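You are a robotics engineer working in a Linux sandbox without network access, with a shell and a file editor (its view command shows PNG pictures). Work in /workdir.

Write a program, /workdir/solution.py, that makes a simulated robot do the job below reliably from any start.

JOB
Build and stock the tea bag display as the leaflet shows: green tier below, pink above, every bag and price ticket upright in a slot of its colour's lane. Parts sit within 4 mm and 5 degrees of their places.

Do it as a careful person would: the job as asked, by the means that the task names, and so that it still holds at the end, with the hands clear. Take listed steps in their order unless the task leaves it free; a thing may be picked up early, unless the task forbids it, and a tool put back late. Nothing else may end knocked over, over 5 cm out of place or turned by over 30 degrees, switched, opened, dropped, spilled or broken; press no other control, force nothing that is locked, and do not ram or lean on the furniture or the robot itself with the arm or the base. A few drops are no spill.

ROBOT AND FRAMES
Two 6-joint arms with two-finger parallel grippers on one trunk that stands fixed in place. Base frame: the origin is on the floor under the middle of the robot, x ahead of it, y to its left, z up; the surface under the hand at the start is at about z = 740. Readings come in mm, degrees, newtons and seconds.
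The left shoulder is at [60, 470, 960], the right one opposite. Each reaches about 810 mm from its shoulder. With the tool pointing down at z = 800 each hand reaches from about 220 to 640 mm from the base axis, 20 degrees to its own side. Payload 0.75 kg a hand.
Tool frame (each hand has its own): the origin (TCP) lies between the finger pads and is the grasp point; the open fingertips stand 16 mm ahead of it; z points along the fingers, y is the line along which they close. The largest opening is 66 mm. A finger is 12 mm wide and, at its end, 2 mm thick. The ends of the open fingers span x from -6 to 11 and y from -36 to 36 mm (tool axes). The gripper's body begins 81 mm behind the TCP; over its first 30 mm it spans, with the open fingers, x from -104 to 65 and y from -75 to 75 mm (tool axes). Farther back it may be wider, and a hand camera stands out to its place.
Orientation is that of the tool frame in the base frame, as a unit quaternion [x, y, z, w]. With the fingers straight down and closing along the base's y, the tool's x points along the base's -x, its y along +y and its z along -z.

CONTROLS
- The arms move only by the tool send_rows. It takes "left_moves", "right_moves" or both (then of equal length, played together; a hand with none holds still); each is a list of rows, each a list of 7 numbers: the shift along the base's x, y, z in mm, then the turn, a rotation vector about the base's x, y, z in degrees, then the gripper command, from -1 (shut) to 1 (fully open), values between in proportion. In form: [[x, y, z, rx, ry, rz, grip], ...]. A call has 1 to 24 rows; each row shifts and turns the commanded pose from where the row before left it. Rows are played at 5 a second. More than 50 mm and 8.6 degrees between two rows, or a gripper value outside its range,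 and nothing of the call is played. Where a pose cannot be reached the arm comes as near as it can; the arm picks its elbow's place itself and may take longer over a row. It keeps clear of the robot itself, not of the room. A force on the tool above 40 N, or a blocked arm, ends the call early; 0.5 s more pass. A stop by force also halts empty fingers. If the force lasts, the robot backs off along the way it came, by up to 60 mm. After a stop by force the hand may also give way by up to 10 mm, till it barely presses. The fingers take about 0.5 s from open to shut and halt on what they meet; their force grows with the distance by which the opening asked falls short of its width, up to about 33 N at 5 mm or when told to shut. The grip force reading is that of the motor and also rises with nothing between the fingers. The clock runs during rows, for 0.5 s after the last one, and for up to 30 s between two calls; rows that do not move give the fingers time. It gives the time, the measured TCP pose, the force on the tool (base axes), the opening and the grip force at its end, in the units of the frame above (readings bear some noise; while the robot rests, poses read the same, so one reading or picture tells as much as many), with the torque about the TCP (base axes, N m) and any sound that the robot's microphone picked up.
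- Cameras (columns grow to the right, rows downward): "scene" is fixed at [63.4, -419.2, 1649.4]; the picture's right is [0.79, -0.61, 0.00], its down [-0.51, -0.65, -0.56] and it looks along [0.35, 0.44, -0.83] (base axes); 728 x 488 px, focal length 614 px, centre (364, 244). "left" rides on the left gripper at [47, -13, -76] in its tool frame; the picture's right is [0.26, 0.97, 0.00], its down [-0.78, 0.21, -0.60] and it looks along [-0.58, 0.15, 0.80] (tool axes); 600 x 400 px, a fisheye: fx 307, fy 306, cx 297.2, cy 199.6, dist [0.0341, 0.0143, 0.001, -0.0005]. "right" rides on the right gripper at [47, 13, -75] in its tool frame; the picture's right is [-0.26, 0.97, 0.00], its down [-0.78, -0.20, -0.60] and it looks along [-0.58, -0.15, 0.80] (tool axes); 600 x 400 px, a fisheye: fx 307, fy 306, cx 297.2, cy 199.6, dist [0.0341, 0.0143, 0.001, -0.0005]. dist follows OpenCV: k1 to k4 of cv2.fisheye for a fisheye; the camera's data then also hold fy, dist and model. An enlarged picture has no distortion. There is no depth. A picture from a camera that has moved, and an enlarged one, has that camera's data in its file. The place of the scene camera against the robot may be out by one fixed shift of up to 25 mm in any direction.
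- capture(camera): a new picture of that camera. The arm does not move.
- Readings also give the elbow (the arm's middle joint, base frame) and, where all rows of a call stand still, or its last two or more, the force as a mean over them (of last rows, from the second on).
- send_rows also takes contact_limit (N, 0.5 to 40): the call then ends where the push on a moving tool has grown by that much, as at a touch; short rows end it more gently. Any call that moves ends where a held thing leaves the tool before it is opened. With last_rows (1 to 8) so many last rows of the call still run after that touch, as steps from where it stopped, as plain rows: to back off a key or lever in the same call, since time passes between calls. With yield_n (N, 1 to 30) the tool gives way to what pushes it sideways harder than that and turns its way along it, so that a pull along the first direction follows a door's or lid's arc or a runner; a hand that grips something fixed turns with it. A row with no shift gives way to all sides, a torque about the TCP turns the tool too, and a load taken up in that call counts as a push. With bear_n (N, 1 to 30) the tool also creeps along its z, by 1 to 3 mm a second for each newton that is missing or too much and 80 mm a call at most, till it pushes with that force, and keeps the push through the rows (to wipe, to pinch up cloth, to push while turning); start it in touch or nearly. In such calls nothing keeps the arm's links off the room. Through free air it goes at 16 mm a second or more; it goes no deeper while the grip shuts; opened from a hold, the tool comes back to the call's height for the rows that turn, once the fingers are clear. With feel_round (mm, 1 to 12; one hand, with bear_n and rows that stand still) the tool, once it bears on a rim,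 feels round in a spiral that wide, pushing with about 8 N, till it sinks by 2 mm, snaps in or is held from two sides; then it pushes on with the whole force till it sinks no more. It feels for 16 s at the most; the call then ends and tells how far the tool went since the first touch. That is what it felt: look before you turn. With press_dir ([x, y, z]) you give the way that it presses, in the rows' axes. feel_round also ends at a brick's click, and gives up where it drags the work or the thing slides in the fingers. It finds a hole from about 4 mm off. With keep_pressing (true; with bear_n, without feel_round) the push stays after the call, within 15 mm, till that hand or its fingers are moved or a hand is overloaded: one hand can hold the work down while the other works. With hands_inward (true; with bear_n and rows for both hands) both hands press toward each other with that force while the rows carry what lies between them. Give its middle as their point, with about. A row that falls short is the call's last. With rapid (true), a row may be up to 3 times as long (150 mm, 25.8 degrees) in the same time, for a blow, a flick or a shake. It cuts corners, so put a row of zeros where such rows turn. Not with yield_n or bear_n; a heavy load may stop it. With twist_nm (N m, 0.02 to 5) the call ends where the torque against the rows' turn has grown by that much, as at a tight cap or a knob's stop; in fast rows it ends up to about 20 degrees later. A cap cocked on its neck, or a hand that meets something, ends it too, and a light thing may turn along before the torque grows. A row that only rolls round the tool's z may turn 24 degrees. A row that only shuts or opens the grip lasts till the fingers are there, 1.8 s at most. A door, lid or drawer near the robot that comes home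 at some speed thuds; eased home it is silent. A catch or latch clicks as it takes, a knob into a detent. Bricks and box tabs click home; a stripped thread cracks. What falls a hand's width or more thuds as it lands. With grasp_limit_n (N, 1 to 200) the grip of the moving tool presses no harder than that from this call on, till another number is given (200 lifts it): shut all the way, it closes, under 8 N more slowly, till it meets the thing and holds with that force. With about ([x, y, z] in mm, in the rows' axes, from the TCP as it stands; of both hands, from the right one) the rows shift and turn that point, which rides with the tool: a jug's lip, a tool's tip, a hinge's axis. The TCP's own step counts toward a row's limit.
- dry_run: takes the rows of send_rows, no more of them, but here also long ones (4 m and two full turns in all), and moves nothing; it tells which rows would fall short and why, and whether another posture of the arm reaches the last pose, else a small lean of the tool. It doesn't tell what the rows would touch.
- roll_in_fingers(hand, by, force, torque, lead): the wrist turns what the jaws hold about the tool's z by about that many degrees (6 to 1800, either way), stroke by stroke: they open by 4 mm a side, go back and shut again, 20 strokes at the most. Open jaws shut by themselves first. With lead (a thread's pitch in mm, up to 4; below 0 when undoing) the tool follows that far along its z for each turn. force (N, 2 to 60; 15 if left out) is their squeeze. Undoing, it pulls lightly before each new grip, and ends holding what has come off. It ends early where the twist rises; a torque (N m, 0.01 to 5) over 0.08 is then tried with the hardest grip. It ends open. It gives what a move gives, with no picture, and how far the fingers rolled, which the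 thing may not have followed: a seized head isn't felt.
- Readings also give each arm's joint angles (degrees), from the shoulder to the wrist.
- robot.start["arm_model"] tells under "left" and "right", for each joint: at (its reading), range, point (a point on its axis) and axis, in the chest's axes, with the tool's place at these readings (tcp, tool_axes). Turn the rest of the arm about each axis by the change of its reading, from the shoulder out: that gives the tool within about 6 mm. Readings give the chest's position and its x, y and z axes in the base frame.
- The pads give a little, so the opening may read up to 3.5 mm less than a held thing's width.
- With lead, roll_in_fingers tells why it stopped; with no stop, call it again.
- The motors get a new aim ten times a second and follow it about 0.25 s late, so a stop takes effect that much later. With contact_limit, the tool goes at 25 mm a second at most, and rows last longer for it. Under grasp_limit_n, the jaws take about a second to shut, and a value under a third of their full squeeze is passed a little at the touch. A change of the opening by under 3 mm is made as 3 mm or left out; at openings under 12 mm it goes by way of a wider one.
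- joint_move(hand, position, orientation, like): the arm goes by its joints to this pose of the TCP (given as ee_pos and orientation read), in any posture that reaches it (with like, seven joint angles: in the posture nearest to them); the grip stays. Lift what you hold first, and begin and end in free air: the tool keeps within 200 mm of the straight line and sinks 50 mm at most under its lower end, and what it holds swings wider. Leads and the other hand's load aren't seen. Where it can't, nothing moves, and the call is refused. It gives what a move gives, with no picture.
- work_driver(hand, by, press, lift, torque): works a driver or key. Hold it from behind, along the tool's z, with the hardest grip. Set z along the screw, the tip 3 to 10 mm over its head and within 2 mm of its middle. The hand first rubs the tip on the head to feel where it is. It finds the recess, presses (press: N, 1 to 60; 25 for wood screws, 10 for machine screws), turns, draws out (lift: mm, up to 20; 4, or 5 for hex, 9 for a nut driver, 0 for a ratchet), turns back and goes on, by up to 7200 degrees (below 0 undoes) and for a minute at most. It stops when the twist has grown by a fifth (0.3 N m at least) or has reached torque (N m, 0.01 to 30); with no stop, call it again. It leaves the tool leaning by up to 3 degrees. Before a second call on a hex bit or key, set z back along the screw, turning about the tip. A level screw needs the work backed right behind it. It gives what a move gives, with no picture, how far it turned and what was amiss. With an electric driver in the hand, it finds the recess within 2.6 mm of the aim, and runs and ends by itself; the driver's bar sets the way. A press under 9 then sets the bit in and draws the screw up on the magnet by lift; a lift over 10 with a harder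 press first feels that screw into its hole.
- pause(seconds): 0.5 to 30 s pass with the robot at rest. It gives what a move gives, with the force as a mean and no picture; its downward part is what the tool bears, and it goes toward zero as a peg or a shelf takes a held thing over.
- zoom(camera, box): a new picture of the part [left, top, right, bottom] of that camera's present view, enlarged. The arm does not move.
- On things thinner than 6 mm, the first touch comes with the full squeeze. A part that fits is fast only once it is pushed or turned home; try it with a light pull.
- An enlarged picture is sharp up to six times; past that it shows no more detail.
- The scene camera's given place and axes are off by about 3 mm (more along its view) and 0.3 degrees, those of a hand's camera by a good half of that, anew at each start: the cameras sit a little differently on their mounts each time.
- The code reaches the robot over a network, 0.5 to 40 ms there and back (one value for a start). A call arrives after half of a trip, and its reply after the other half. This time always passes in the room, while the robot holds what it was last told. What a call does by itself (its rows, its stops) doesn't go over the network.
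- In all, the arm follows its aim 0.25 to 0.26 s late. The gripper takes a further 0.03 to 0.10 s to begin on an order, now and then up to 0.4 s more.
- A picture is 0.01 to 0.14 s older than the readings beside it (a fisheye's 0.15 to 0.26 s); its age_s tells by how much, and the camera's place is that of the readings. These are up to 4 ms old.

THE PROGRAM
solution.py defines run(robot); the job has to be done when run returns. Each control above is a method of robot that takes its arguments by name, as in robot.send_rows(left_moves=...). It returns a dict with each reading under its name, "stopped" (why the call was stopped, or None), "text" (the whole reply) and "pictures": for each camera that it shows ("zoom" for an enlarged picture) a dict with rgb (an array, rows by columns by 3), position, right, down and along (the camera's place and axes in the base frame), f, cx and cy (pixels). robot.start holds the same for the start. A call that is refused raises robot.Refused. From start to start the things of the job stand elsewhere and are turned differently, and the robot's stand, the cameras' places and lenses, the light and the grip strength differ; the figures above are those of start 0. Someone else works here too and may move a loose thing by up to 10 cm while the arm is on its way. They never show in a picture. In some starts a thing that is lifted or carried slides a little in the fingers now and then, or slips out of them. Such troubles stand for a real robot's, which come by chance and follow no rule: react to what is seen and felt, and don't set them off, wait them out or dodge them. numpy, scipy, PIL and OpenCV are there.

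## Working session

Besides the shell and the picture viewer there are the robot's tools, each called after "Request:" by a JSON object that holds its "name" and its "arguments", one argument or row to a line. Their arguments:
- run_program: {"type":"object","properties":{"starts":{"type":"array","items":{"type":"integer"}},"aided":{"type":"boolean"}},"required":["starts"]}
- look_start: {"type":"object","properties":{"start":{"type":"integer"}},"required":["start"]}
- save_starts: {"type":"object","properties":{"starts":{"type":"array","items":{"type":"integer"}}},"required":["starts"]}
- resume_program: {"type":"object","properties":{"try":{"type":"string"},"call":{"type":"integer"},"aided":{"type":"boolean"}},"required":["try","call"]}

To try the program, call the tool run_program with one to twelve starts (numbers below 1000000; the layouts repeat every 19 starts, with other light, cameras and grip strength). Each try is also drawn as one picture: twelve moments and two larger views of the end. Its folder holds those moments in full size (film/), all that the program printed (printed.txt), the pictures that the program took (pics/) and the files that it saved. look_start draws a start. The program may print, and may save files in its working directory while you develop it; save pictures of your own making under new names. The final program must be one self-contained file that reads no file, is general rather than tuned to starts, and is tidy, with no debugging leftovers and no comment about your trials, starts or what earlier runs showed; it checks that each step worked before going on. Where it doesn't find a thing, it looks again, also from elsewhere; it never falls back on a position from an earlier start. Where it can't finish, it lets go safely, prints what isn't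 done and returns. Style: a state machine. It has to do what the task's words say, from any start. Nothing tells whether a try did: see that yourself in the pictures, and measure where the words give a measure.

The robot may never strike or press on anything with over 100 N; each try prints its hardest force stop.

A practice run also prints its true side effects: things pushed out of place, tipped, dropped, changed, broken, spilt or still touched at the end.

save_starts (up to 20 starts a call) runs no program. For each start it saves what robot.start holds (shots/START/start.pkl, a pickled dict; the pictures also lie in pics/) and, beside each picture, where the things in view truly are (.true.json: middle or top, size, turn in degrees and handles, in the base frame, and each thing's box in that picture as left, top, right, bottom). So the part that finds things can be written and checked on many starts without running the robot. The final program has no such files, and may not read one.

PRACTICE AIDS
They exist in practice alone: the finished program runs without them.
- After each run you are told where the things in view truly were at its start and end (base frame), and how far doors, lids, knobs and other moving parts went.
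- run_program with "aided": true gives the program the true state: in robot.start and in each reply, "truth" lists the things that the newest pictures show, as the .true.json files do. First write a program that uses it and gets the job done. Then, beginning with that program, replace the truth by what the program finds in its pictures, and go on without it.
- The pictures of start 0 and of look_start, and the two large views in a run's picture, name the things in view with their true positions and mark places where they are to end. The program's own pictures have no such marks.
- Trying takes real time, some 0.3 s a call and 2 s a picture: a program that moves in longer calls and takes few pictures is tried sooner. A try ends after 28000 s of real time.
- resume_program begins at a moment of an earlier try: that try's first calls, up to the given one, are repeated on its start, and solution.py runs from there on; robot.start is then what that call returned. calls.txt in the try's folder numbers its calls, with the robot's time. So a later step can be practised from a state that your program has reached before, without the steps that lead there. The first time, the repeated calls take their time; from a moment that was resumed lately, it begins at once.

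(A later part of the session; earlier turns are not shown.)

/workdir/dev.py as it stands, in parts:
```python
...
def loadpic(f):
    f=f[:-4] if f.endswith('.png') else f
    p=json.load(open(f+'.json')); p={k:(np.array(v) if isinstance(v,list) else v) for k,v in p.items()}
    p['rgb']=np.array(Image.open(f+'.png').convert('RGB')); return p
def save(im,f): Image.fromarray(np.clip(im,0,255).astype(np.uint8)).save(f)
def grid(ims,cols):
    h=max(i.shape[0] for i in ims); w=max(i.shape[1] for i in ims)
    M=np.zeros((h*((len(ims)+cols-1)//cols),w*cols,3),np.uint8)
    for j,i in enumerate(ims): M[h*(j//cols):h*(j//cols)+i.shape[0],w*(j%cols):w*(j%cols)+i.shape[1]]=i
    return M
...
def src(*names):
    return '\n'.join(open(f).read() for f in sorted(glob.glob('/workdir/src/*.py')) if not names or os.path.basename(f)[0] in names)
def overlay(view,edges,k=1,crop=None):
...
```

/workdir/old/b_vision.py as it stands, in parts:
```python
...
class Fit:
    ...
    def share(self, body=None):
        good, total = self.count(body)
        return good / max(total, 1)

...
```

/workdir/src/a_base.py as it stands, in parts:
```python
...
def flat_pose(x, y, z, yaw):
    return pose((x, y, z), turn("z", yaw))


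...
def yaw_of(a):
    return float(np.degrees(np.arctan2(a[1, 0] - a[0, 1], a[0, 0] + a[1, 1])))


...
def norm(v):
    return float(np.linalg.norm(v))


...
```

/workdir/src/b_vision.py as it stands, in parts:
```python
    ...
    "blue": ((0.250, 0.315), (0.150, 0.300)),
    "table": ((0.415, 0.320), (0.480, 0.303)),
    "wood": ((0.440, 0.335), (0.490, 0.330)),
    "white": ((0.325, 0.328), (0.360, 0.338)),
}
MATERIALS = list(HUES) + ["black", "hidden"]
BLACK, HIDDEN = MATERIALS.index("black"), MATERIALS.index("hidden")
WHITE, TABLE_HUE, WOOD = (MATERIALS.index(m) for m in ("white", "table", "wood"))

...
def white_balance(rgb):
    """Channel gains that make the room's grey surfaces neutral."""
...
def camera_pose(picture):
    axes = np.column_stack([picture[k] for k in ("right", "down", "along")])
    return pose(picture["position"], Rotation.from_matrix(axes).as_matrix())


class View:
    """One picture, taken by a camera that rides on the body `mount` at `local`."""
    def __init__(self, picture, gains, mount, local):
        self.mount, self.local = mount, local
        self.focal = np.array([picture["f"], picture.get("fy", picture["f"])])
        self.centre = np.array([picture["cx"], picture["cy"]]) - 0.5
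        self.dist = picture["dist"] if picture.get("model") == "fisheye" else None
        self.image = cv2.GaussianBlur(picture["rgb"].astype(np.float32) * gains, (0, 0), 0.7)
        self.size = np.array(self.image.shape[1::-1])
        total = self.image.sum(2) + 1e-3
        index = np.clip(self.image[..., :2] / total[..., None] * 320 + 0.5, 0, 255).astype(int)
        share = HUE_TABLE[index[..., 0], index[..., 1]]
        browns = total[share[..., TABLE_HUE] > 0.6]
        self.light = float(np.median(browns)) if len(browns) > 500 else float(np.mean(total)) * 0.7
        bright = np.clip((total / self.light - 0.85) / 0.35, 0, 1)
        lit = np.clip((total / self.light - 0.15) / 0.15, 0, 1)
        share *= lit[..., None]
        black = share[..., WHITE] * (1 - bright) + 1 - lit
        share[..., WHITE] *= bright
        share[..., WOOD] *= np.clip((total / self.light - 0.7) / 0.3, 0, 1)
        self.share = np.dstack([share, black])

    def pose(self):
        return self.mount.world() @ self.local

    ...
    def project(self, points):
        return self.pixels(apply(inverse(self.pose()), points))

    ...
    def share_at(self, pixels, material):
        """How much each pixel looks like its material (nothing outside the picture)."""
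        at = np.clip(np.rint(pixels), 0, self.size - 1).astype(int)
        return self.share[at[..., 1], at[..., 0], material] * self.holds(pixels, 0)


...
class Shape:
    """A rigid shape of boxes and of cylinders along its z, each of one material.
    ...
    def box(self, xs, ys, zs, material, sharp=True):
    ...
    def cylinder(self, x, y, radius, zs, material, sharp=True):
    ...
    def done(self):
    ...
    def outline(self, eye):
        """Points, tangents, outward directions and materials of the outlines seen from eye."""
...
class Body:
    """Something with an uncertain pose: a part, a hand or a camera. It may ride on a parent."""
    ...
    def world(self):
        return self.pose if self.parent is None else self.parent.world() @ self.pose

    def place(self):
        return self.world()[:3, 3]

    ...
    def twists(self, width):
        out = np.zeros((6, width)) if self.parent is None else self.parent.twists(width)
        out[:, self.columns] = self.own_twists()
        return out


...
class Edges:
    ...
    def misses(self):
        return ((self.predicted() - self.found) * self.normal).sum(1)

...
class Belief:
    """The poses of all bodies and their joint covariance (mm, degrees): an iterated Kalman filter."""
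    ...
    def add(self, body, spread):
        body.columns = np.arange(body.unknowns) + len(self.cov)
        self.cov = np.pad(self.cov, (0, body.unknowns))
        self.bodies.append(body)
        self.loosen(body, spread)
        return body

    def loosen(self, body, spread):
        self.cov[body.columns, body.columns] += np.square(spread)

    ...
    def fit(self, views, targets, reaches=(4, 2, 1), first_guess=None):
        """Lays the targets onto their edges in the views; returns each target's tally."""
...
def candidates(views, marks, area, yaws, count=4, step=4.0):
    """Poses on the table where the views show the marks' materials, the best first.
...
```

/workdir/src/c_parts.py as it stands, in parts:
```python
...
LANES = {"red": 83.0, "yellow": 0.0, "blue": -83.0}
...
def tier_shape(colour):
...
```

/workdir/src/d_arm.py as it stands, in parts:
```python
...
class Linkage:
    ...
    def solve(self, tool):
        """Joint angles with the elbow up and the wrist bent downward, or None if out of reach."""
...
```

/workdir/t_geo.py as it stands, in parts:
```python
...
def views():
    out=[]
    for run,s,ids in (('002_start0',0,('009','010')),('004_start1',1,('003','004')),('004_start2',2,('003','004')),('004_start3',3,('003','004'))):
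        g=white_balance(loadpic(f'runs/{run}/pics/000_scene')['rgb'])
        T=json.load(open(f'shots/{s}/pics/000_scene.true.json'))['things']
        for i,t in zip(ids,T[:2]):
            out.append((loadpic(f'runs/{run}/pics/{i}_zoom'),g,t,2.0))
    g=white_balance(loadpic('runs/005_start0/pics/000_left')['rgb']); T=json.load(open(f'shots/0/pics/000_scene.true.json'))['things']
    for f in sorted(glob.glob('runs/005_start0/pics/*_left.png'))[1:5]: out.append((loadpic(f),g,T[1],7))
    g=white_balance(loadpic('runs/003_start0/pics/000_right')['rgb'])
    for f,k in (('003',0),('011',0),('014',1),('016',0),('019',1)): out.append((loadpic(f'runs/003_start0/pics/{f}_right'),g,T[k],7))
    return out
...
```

View /workdir/pics/a.png

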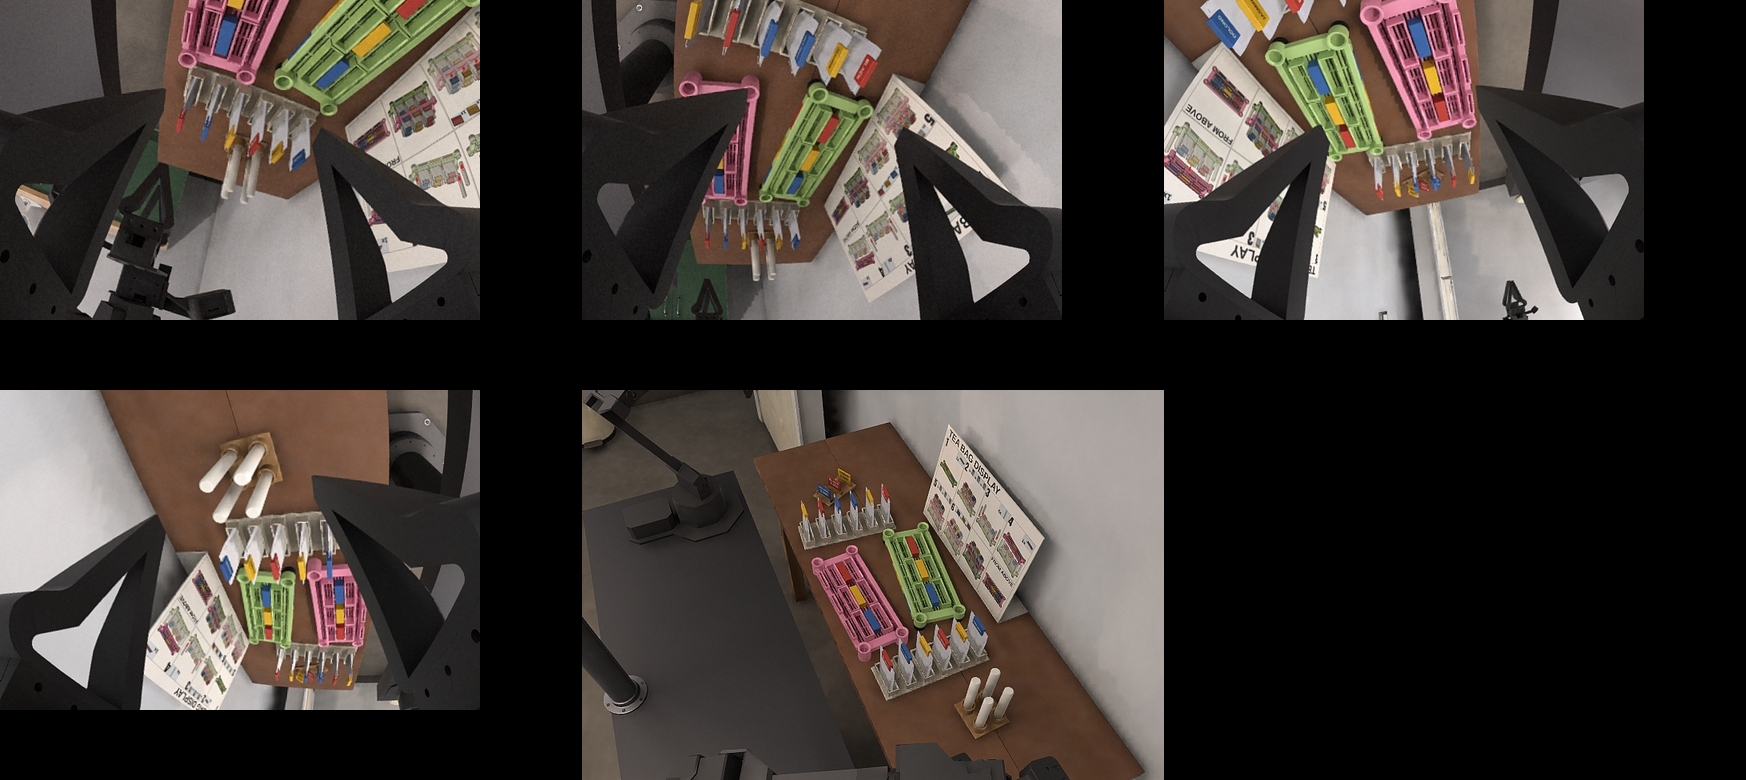

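```bash
cd /workdir
cat > geofit.py <<'E'
from dev import *
from scipy.spatial import cKDTree
def refine(G,P,build,items,fixed=(),reaches=(4,3,2,2,1.5,1,1),sig=4.0):
    """items: list of (belief, views, targets, prior cov); build(name,P)->Shape or None"""
    apply,inverse=G['apply'],G['inverse']
    keys=[k for k in P if k not in fixed]; P0=dict(P)
    for it,r in enumerate(reaches):
        cache={}
        def shp(name,k=None):
            if (name,k) not in cache:
                Q=dict(P)
                if k: Q[k]+=0.002
                cache[name,k]=build(name,Q)
            return cache[name,k]
        H=np.zeros((len(keys),)*2); g=np.zeros(len(keys)); tot=[]
        for B,views,targets,cov in items:
            for b in B.bodies:
                s=shp(b.name)
                if s is not None: b.shape=s
            B.cov=cov.copy(); B.fit(views,targets,(r,r)); n=len(cov); Js=[];Ks=[];ws=[];ms=[]
            for e in B.edges:
                pts=apply(e.body.world(),e.points); at=e.view.project(pts+np.vstack([np.zeros(3),np.eye(3)*0.01])[:,None])
                m=e.misses(); sl=((at[1:]-at[0])*e.normal).sum(2).T/0.01
                Js.append(np.hstack([sl,np.cross(pts,sl)])@(e.body.twists(n)-e.view.mount.twists(n)))
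                ws.append(e.weight/(1+(m/(e.reach*.3))**2)**2/(1.2+(.5*e.scale)**2)*4); ms.append(m)
                eye=apply(inverse(e.body.world()),e.view.pose()[:3,3]); cols=[]; sll=sl@e.body.world()[:3,:3]
                for k in keys:
                    s=shp(e.body.name,k)
                    if s is None or np.array_equal(s.rims,e.body.shape.rims): cols.append(0*m); continue
                    o=s.outline(eye)[:,:3]; d,i=cKDTree(o).query(e.points)
                    cols.append(((o[i]-e.points)*sll).sum(1)*(d<0.02)/0.002)
                Ks.append(np.array(cols).T); tot.append(m[e.weight>0]/e.scale)
            J,K,w,m=np.vstack(Js),np.vstack(Ks),np.concatenate(ws),np.concatenate(ms)
            Ai=cov@np.linalg.inv(np.eye(n)+J.T@(J*w[:,None])@cov); Bm=J.T@(K*w[:,None])
            H+=K.T@(K*w[:,None])-Bm.T@Ai@Bm; g+=K.T@(w*m)-Bm.T@Ai@(J.T@(w*m))
        x=np.array([P[k]-P0[k] for k in keys]); L=np.eye(len(x))/sig**2
        d=-np.linalg.solve(H+L,g+L@x); C=np.sqrt(np.diag(np.linalg.inv(H+L)))
        for k,v in zip(keys,d): P[k]+=v
        t=np.concatenate(tot); print(it,len(t),'mad mm',np.median(abs(t)).round(3))
    print(', '.join(f'{k}={P[k]:.2f}(±{c:.2f})' for k,c in zip(keys,C)))
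E
cat > t_dims.py <<'E'
from dev import *
exec(src('a','b','c'))
from geofit import refine
np.set_printoptions(suppress=True,linewidth=200)
P=dict(gx=4,gy=20,g0=85,g1=107,pr=10,pt=132,cr=16,ct=30,px=45,pz=8,tx=1.3,ty=25,tt=46,sx=55,sy=32,sz=6,kx=133,ky=44,kz=6,wx=13,wy=40,wz=26)
def build(n,P):
    globals().update(P); s=Shape(); w=n.split()
    if w[-1]=='bag':
        s.box((-gx,gx),(-gy,gy),(g0,g1),w[0]); s.box((-1,1),(-35,35),(0,100),'white',False); s.box((-6,6),(-30,30),(0,65),'white',False)
    elif w[-1]=='post': s.cylinder(0,0,pr,(4,pt),'white')
    elif w[-1]=='ticket': s.box((-tx,tx),(-ty,ty),(6,tt),w[0])
    elif n=='cups':
        s.box((-px,px),(-px,px),(0,pz),'wood')
        for x in(-24,24):
            for y in(-24,24): s.cylinder(x,y,cr,(0,ct),'wood',False)
    elif n=='stand':
        s.box((-sx,sx),(-sy,sy),(0,sz),'wood')
        for x in(-40,0,40): s.box((x-5,x+5),(-29,29),(0,16),'wood',False)
    elif n=='caddy':
        s.box((-kx,kx),(-ky,ky),(0,kz),'white')
        for x in np.arange(-2.5,3)*46: s.box((x-wx,x+wx),(-wy,wy),(3,wz),'white')
    else: return None
    return s.done()
TAG=('red','yellow','blue')
M={}
M['tier']=lambda c:[(0,y+d,42,(l,),2) for l,y in LANES.items() for d in(-18,0,18)]+[(x,y,30,(c,),1) for x in(-57,-25,25,57) for y in(-140,-83,0,83,140)]
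M['caddy']=[(x,y,z,m,w) for x in np.arange(-2.5,3)*46 for y,z,m,w in((-10,104,TAG,1),(10,104,TAG,1),(0,60,('white',),.5))]
M['cups']=[(x,y,z,('white',),1) for x in(-24,24) for y in(-24,24) for z in(90,135)]+[(x,y,6,('wood',),.5) for x in(-38,0,38) for y in(-38,0,38)]+[(x,y,0,('table',),.7) for x,y in((-65,0),(65,0),(0,65),(0,-65),(55,55),(55,-55),(-55,55),(-55,-55))]
M['stand']=[(x,y,38,TAG,1) for x in(-40,0,40) for y in(-14,0,14)]+[(x,y,6,('wood',),.5) for x in(-50,-20,20,50) for y in(-24,24)]+[(x,y,0,('table',),.4) for x,y in((-75,0),(75,0),(-30,50),(-30,-50),(30,50),(30,-50))]
AREA=(280,760,-680,680)
items=[]; import time
for run,s in (('002_start0',0),('004_start1',1),('004_start2',2),('004_start3',3)):
    full=loadpic(f'runs/{run}/pics/002_scene'); g=white_balance(full['rgb']); B=Belief()
    cam=B.add(Body('cam',None,camera_pose(full)),[.01,.01,.01,.3,.3,.3]); base=B.add(Body('shift',None,np.eye(4)),[15,15,15,0,0,0]); cam.parent=base
    V=lambda p:View(p,g,cam,inverse(camera_pose(full))@camera_pose(p))
    v=V(full); zs=[V(loadpic(f)) for f in sorted(glob.glob(f'runs/{run}/pics/*zoom.png'))]
    flat=[5,5,0,0,0,3]; T=[]; t0=time.time()
    for c in('green','pink'):
        f=candidates([v],M['tier'](c),AREA,np.arange(-30,31,3)); T.append(B.add(Body(c,tier_shape(c),f[0][1]),flat)); print(c,[round(x[0],2) for x in f],end=' ')
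    print(list(B.fit([v],T,(15,8,4)).values()),list(B.fit(zs,T,(5,3,1)).values()),base.pose[:3,3].round(1),round(time.time()-t0,1)); T0=list(T)
    for k,n,yw in(('caddy',2,np.arange(-30,31,3)),('cups',1,np.arange(-45,45,6)),('stand',1,np.arange(-60,61,6))):
        f=candidates([v],M[k],AREA,yw,12); print('  ',k,[(round(x[0],2),*x[1][:2,3].round(),round(yaw_of(x[1]))) for x in f[:4]]); got=[]
        for sc,p in f:
            if len(got)==n or any(norm(p[:3,3]-b.place())<90 for b in T0): continue
            h=B.add(Body(k,build(k,P),p),flat); got.append(h); T.append(h); T0.append(h)
            def colour(at): return max(TAG,key=lambda c:v.share_at(v.project(apply(p,at)),MATERIALS.index(c)).sum())
            if k=='caddy':
                for x in np.arange(-2.5,3)*46:
                    nm=colour([(x,y,103) for y in(-10,0,10)])+' bag'; T.append(B.add(Body(nm,build(nm,P),pose((x,0,6)),h),[.3,.3,0,0,0,.3]))
            if k=='cups':
                for x in(-24,24):
                    for y in(-24,24): T.append(B.add(Body('post',build('post',P),pose((x,y,8)),h),[.3,.3,0,0,0,0]))
            if k=='stand':
                for x in(-40,0,40):
                    nm=colour([(x,y,38) for y in(-10,0,10)])+' ticket'; T.append(B.add(Body(nm,build(nm,P),pose((x,0,0)),h),[.5,.3,0,0,0,0]))
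    r=B.fit(zs,T,(6,4,3)); print('  ',[(b.name,*r[b]) for b in T if b.parent is None or 'ticket' in b.name])
    cov=np.zeros_like(B.cov); B.cov=cov
    for b in B.bodies: B.loosen(b,[1,1,1,.3,.3,.3] if b is cam else [9,9,9,0,0,0] if b is base else flat if b.parent is None else [.15,.15,0,0,0,0])
    items.append((B,zs,T,B.cov.copy()))
refine(globals(),P,build,items)
for B,zs,T,c in items: print([(b.name,*b.pose[:2,3].round(1)) for b in T[-3:]],[tuple(b.pose[:2,3].round(1)) for b in T if b.name=='post'],[round(b.pose[0,3],1) for b in T[3:9]])
save(grid([overlay(items[1][1][i],items[1][0].edges) for i in(2,4,5)]+[overlay(items[2][1][5],items[2][0].edges)],2),'pics/a.png')
E
python3 t_dims.py
```

```text
green [1.0, 1.0, 0.82, 0.74] pink [1.0, 0.8, 0.79, 0.6] [array([102, 114]), array([161, 185])] [array([1108, 1132]), array([848, 868])] [ 4.2 -0.8  2.4] 0.5
   caddy [(1.0, np.float64(476.0), np.float64(328.0), 3), (1.0, np.float64(432.0), np.float64(-180.0), -6), (0.83, np.float64(476.0), np.float64(-184.0), 3), (0.83, np.float64(524.0), np.float64(328.0), 3)]
   cups [(0.75, np.float64(416.0), np.float64(-316.0), 27), (0.75, np.float64(396.0), np.float64(-324.0), 27), (0.73, np.float64(416.0), np.float64(644.0), 15), (0.73, np.float64(396.0), np.float64(628.0), -3)]
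   stand [(0.67, np.float64(604.0), np.float64(480.0), 18), (0.6, np.float64(584.0), np.float64(468.0), 18), (0.58, np.float64(596.0), np.float64(500.0), 12), (0.55, np.float64(484.0), np.float64(380.0), -6)]
   [('green', np.int64(1118), np.int64(1138)), ('pink', np.int64(848), np.int64(869)), ('caddy', np.int64(165), np.int64(172)), ('caddy', np.int64(180), np.int64(232)), ('cups', np.int64(0), np.int64(0)), ('stand', np.int64(15), np.int64(22)), ('blue ticket', np.int64(0), np.int64(11)), ('red ticket', np.int64(18), np.int64(20)), ('yellow ticket', np.int64(10), np.int64(20))]
green [1.0, 1.0, 0.79, 0.73] pink [1.0, 0.94, 0.84, 0.67] [array([80, 94]), array([131, 143])] [array([746, 756]), array([1001, 1059])] [4.1 1.5 4.6] 0.4
   caddy [(1.0, np.float64(468.0), np.float64(-300.0), 0), (1.0, np.float64(444.0), np.float64(200.0), 6), (0.99, np.float64(472.0), np.float64(-320.0), 0), (0.97, np.float64(448.0), np.float64(180.0), 6)]
   cups [(0.74, np.float64(532.0), np.float64(-652.0), -9), (0.74, np.float64(504.0), np.float64(-648.0), 33), (0.73, np.float64(496.0), np.float64(-624.0), 39), (0.73, np.float64(540.0), np.float64(-632.0), 27)]
   stand [(0.65, np.float64(520.0), np.float64(348.0), 24), (0.62, np.float64(556.0), np.float64(372.0), 30), (0.55, np.float64(568.0), np.float64(-376.0), 12), (0.53, np.float64(612.0), np.float64(-356.0), 24)]
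   [('green', np.int64(737), np.int64(751)), ('pink', np.int64(1012), np.int64(1041)), ('caddy', np.int64(280), np.int64(334)), ('caddy', np.int64(261), np.int64(372)), ('cups', np.int64(0), np.int64(37)), ('stand', np.int64(0), np.int64(0)), ('blue ticket', np.int64(0), np.int64(0)), ('red ticket', np.int64(0), np.int64(0)), ('yellow ticket', np.int64(0), np.int64(0))]
green [0.78, 0.68, 0.59, 0.53] pink [0.5, 0.44, 0.42, 0.42] [array([63, 64]), array([62, 73])] [array([610, 621]), array([514, 608])] [5.1 3.9 7.7] 0.5
   caddy [(1.0, np.float64(452.0), np.float64(244.0), 0), (0.96, np.float64(460.0), np.float64(264.0), -3), (0.83, np.float64(500.0), np.float64(244.0), -3), (0.83, np.float64(404.0), np.float64(244.0), 0)]
   cups [(0.75, np.float64(516.0), np.float64(572.0), -15), (0.75, np.float64(544.0), np.float64(568.0), -3), (0.75, np.float64(604.0), np.float64(544.0), -45), (0.74, np.float64(556.0), np.float64(540.0), 15)]
   stand [(0.59, np.float64(572.0), np.float64(384.0), 12), (0.59, np.float64(536.0), np.float64(344.0), -24), (0.59, np.float64(592.0), np.float64(328.0), -18), (0.58, np.float64(480.0), np.float64(336.0), -12)]
   [('green', np.int64(610), np.int64(617)), ('pink', np.int64(516), np.int64(609)), ('caddy', np.int64(371), np.int64(389)), ('caddy', np.int64(173), np.int64(256)), ('cups', np.int64(0), np.int64(62)), ('stand', np.int64(2), np.int64(29)), ('blue ticket', np.int64(23), np.int64(56)), ('red ticket', np.int64(34), np.int64(75)), ('yellow ticket', np.int64(13), np.int64(74))]
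green [1.0, 0.91, 0.83, 0.63] pink [1.0, 0.84, 0.79, 0.61] [array([81, 90]), array([116, 140])] [array([764, 770]), array([1053, 1100])] [3.  4.6 1. ] 0.4
   caddy [(1.0, np.float64(512.0), np.float64(208.0), 3), (1.0, np.float64(496.0), np.float64(-292.0), 0), (0.88, np.float64(472.0), np.float64(200.0), 9), (0.86, np.float64(560.0), np.float64(208.0), 0)]
   cups [(0.74, np.float64(572.0), np.float64(-628.0), 33), (0.74, np.float64(548.0), np.float64(-608.0), -15), (0.73, np.float64(548.0), np.float64(-628.0), 39), (0.73, np.float64(528.0), np.float64(-664.0), 27)]
   stand [(0.63, np.float64(600.0), np.float64(-352.0), 12), (0.56, np.float64(536.0), np.float64(332.0), -12), (0.54, np.float64(520.0), np.float64(172.0), 6), (0.54, np.float64(568.0), np.float64(180.0), 18)]
   [('green', np.int64(760), np.int64(766)), ('pink', np.int64(1054), np.int64(1093)), ('caddy', np.int64(240), np.int64(309)), ('caddy', np.int64(286), np.int64(344)), ('cups', np.int64(0), np.int64(44)), ('stand', np.int64(0), np.int64(16)), ('red ticket', np.int64(13), np.int64(13)), ('yellow ticket', np.int64(0), np.int64(0)), ('blue ticket', np.int64(0), np.int64(17))]
0 12743 mad mm 0.155
1 12769 mad mm 0.089
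2 12950 mad mm 0.08
3 12924 mad mm 0.077
4 12948 mad mm 0.077
5 12949 mad mm 0.076
6 12916 mad mm 0.075
gx=3.90(±0.01), gy=20.72(±0.03), g0=78.73(±0.09), g1=103.91(±0.09), pr=10.00(±4.00), pt=132.00(±4.00), cr=16.00(±4.00), ct=30.00(±4.00), px=44.96(±3.24), pz=8.00(±4.00), tx=0.44(±1.82), ty=27.72(±1.60), tt=52.51(±1.73), sx=58.47(±0.53), sy=30.80(±0.52), sz=8.23(±1.30), kx=135.55(±0.05), ky=46.14(±0.07), kz=1.09(±0.19), wx=12.89(±0.05), wy=40.38(±0.06), wz=24.05(±0.13)
[('blue ticket', np.float64(-40.0), np.float64(0.0)), ('red ticket', np.float64(-0.4), np.float64(0.1)), ('yellow ticket', np.float64(40.3), np.float64(-0.1))] [(np.float64(-24.0), np.float64(-24.0)), (np.float64(-24.0), np.float64(24.0)), (np.float64(24.0), np.float64(-24.0)), (np.float64(24.0), np.float64(24.0))] [np.float64(-115.0), np.float64(-69.0), np.float64(-22.9), np.float64(23.1), np.float64(69.2), np.float64(115.1)]
[('blue ticket', np.float64(-40.0), np.float64(0.0)), ('red ticket', np.float64(0.0), np.float64(0.0)), ('yellow ticket', np.float64(40.0), np.float64(0.0))] [(np.float64(-24.0), np.float64(-24.0)), (np.float64(-24.0), np.float64(24.0)), (np.float64(24.0), np.float64(-24.0)), (np.float64(24.0), np.float64(24.0))] [np.float64(-115.5), np.float64(-69.3), np.float64(-23.1), np.float64(23.0), np.float64(69.2), np.float64(115.4)]
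[('blue ticket', np.float64(-41.3), np.float64(0.3)), ('red ticket', np.float64(0.5), np.float64(-0.5)), ('yellow ticket', np.float64(40.7), np.float64(0.2))] [(np.float64(-24.0), np.float64(-24.0)), (np.float64(-24.0), np.float64(24.0)), (np.float64(24.0), np.float64(-24.0)), (np.float64(24.0), np.float64(24.0))] [np.float64(-115.0), np.float64(-69.0), np.float64(-22.9), np.float64(23.2), np.float64(69.2), np.float64(115.2)]
[('red ticket', np.float64(-40.0), np.float64(0.0)), ('yellow ticket', np.float64(0.0), np.float64(0.0)), ('blue ticket', np.float64(40.0), np.float64(0.0))] [(np.float64(-24.0), np.float64(-24.0)), (np.float64(-24.0), np.float64(24.0)), (np.float64(24.0), np.float64(-24.0)), (np.float64(24.0), np.float64(24.0))] [np.float64(-115.1), np.float64(-69.0), np.float64(-22.9), np.float64(23.1), np.float64(69.2), np.float64(115.3)]
```

View /workdir/pics/a.png

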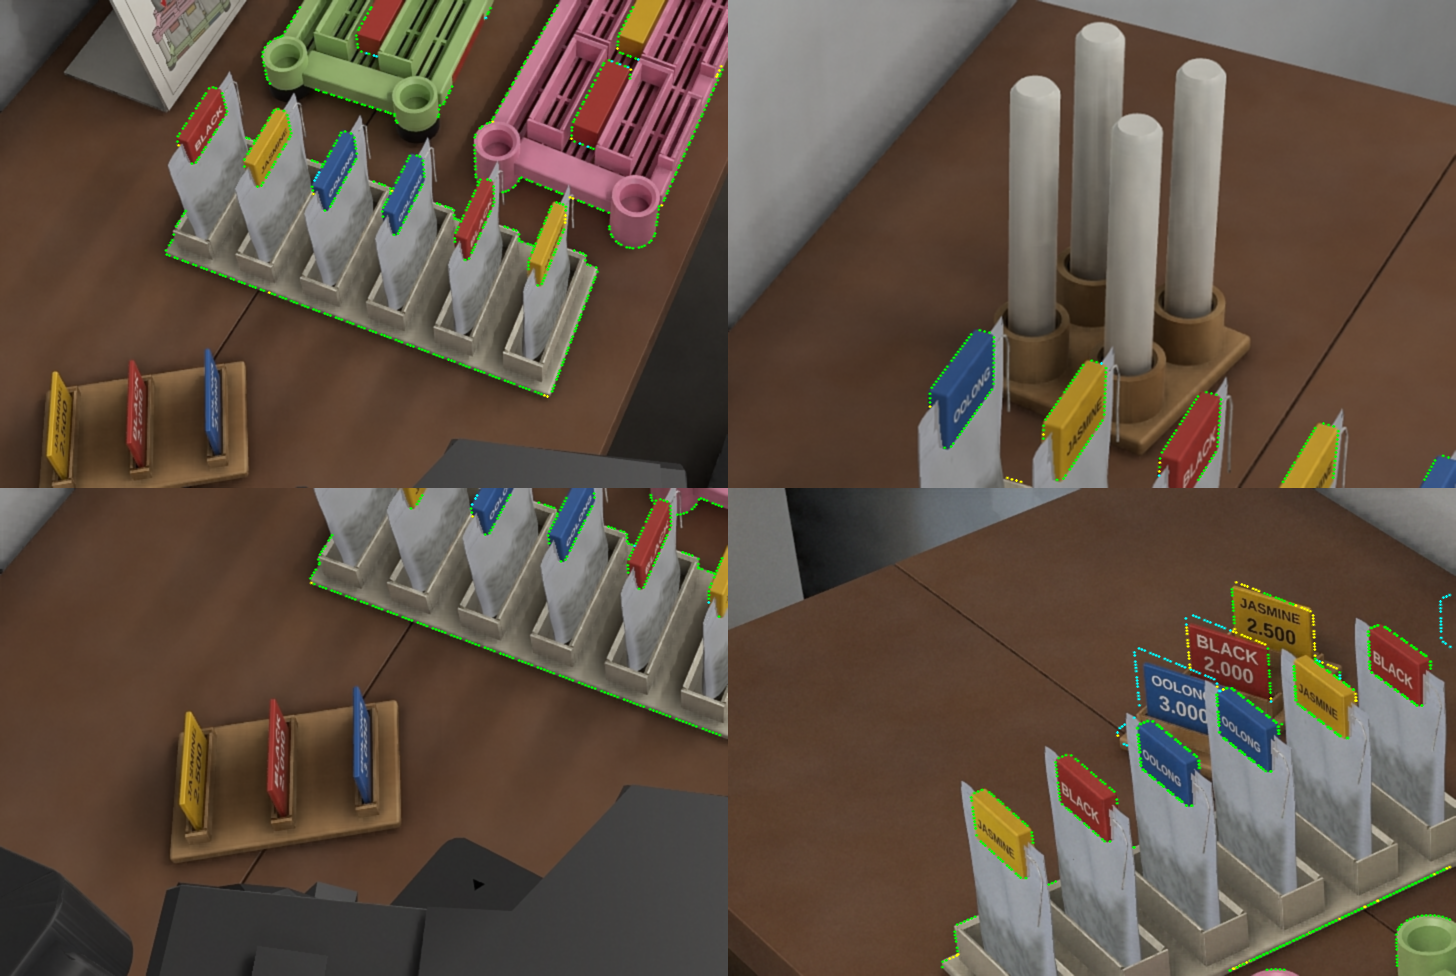

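```bash
cd /workdir && cat > t_col2.py <<'E'
from dev import *
exec(src('a','b','c'))
pal=np.array([(255,120,200),(80,220,60),(255,0,0),(255,230,0),(0,60,255),(90,50,30),(0,200,200),(255,255,255),(0,0,0)],float)
ims=[]
for run,ids in (('002_start0',('002_scene',)),('004_start1',('002_scene','007_zoom')),('004_start2',('002_scene','007_zoom')),('004_start3',('008_zoom',))):
    g=white_balance(loadpic(f'runs/{run}/pics/002_scene')['rgb'])
    for i in ids:
        v=View(loadpic(f'runs/{run}/pics/{i}'),g,None,None); ims.append(np.hstack([v.image*200/v.light,v.share@pal])); print(g,v.light)
        if 'zoom' in i:
            t=v.image.sum(2); c=v.image/t[...,None]; m=(c[...,0]>.4)&(c[...,1]>.27)&(c[...,1]<.38)
            H,_,_=np.histogram2d(c[m][:,1],c[m][:,0],[np.arange(.28,.38,.01),np.arange(.40,.56,.01)]); print((H/100).astype(int))
save(cv2.resize(np.clip(grid([np.clip(i,0,255) for i in ims],2),0,255),None,fx=.65,fy=.65,interpolation=cv2.INTER_AREA),'pics/a.png')
E
python3 t_col2.py
```

```text
[0.94068277 1.         1.0157319 ] 197.77438354492188
[0.9492353 1.        1.0291156] 179.68431091308594
[0.9492353 1.        1.0291156] 207.2134552001953
[[   0    0    0    0    0    0    0    0    0    0    0    0    0    0
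     0    0]
 [   0    0    0    0    0    0    0    0    0    0    0    0    0    0
     0    0]
 [   0    0    0    0    0    0    0    0    0    0    0    0    0    0
     0    0]
 [   0    1    6  512 1077  146    8    3    1    0    0    0    0    0
     0    0]
 [   7    6    5   45   31    3    1    1    1    0    1    0    0    0
     0    0]
 [   2    3    8   20   59   28   24   17   11    5    2    0    0    0
     0    0]
 [   0    0    1    1    1    0    0    0    0    0    0    0    0    0
     0    0]
 [   0    0    0    0    0    0    0    0    0    0    0    0    0    0
     0    0]
 [   0    0    0    0    0    0    0    0    0    0    0    0    0    0
     0    0]]
[0.99472296 1.         1.0307256 ] 225.9830322265625
[0.99472296 1.         1.0307256 ] 200.2537078857422
[[  0   0   0   0   0   0   0   0   0   0   0   0   0   0   0   0]
 [  0   0   0   0   0   0   0   0   0   0   0   0   0   0   0   0]
 [  0   0   0   0   0   0   0   0   0   0   0   0   0   0   0   0]
 [  0   0   2  38 377 336  53   4   1   0   0   0   0   0   0   0]
 [  3   5   5  47 172  59   6   3   0   0   0   0   0   0   0   0]
 [  3   3   5  30  84  59  41  19   2   0   0   0   0   0   0   0]
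 [  0   0   1   3   5   3   2   1   0   0   0   0   0   0   0   0]
 [  0   0   0   0   0   0   0   0   0   0   0   0   0   0   0   0]
 [  0   0   0   0   0   0   0   0   0   0   0   0   0   0   0   0]]
[0.9729729 1.        1.0095123] 191.74066162109375
[[  0   0   0   0   0   0   0   0   0   0   0   0   0   0   0   0]
 [  0   0   0   0   0   0   0   0   0   0   0   0   0   0   0   0]
 [  1   0   0   0   0   1   1   0   0   0   0   0   0   0   0   0]
 [  1   2   5 157 602 284  11   2   0   0   0   0   0   0   0   0]
 [  5   5   4  29  72  14   2   1   0   0   0   0   0   0   0   0]
 [  0   0   4  18  24  21  10   5   3   0   0   0   0   0   0   0]
 [  0   0   0   0   0   0   0   0   0   0   0   0   0   0   0   0]
 [  0   0   0   0   0   0   0   0   0   0   0   0   0   0   0   0]
 [  0   0   0   0   0   0   0   0   0   0   0   0   0   0   0   0]]
```

View /workdir/pics/a.png

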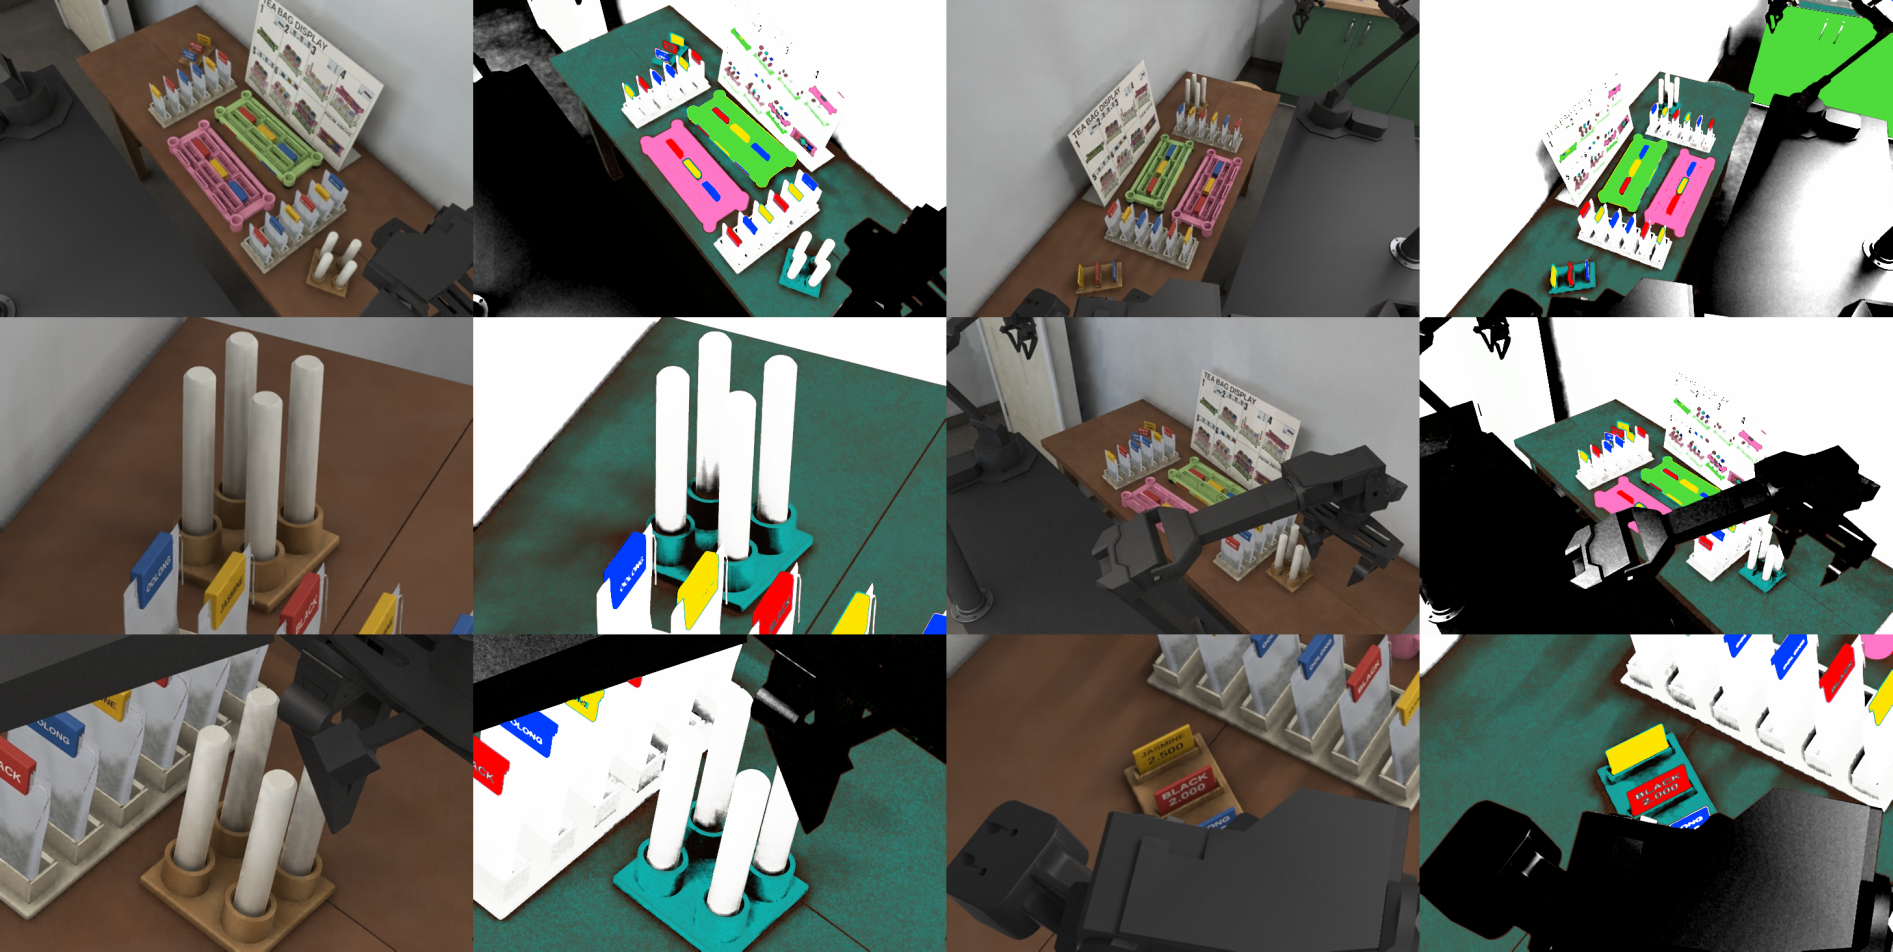

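```bash
cd /workdir && python3 - <<'E'
s=open('src/b_vision.py').read()
s=s.replace('''    "table": ((0.415, 0.320), (0.480, 0.303)),
    "wood": ((0.440, 0.335), (0.490, 0.330)),
''','''    "brown": ((0.415, 0.324), (0.480, 0.316)),
''')
s=s.replace('WHITE, TABLE_HUE, WOOD = (MATERIALS.index(m) for m in ("white", "table", "wood"))','WHITE, BROWN = MATERIALS.index("white"), MATERIALS.index("brown")').replace('TABLE_HUE','BROWN')
s=s.replace('''        share[..., WOOD] *= np.clip((total / self.light - 0.7) / 0.3, 0, 1)
''','')
open('src/b_vision.py','w').write(s)
E
cat > t_leaf.py <<'E'
from dev import *
exec(src('a','b','c'))
ims=[]
for s in (0,3,6,7,8,9,10,14,15,18):
    p=loadpic(f'shots/{s}/pics/000_scene'); T=json.load(open(f'shots/{s}/pics/000_scene.true.json'))['things']
    B=Belief(); base=B.add(Body('s',None,np.eye(4)),[15,15,15,0,0,0]); cam=B.add(Body('c',None,camera_pose(p),base),[0,0,0,.3,.3,.3]); v=View(p,white_balance(p['rgb']),cam,np.eye(4))
    ts=[B.add(Body(c,tier_shape(c),flat_pose(*t['centre'][:2],740,t['yaw']+90)),[.3,.3,0,0,0,.3]) for c,t in zip(('green','pink'),T)]
    B.fit([v],ts,(20,10,5,3)); g=T[0]['centre']
    Y,X=np.meshgrid(np.arange(400,-400,-1.),np.arange(220,-300,-1.))
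    m=v.project(np.stack([X+g[0],Y+g[1],0*X+740],-1)).astype(np.float32); im=np.clip(cv2.remap(v.image,m[...,0],m[...,1],cv2.INTER_CUBIC)*220/v.light,0,255).astype(np.uint8)
    for x in range(-300,201,50):
        cv2.putText(im,str(x),(0,220-x+4),0,.4,(0,255,255))
        for y in range(-350,351,50): cv2.circle(im,(400-y,220-x),1,(0,255,255),-1)
    cv2.putText(im,f'{s}: G {g[:2]} {T[0]["yaw"]+90}',(300,500),0,.6,(255,255,0),2); ims.append(im)
save(cv2.resize(grid(ims,3)[:1560],None,fx=.8,fy=.8,interpolation=cv2.INTER_AREA),'pics/a.png')
E
python3 t_leaf.py
```

```text
(no output)
```

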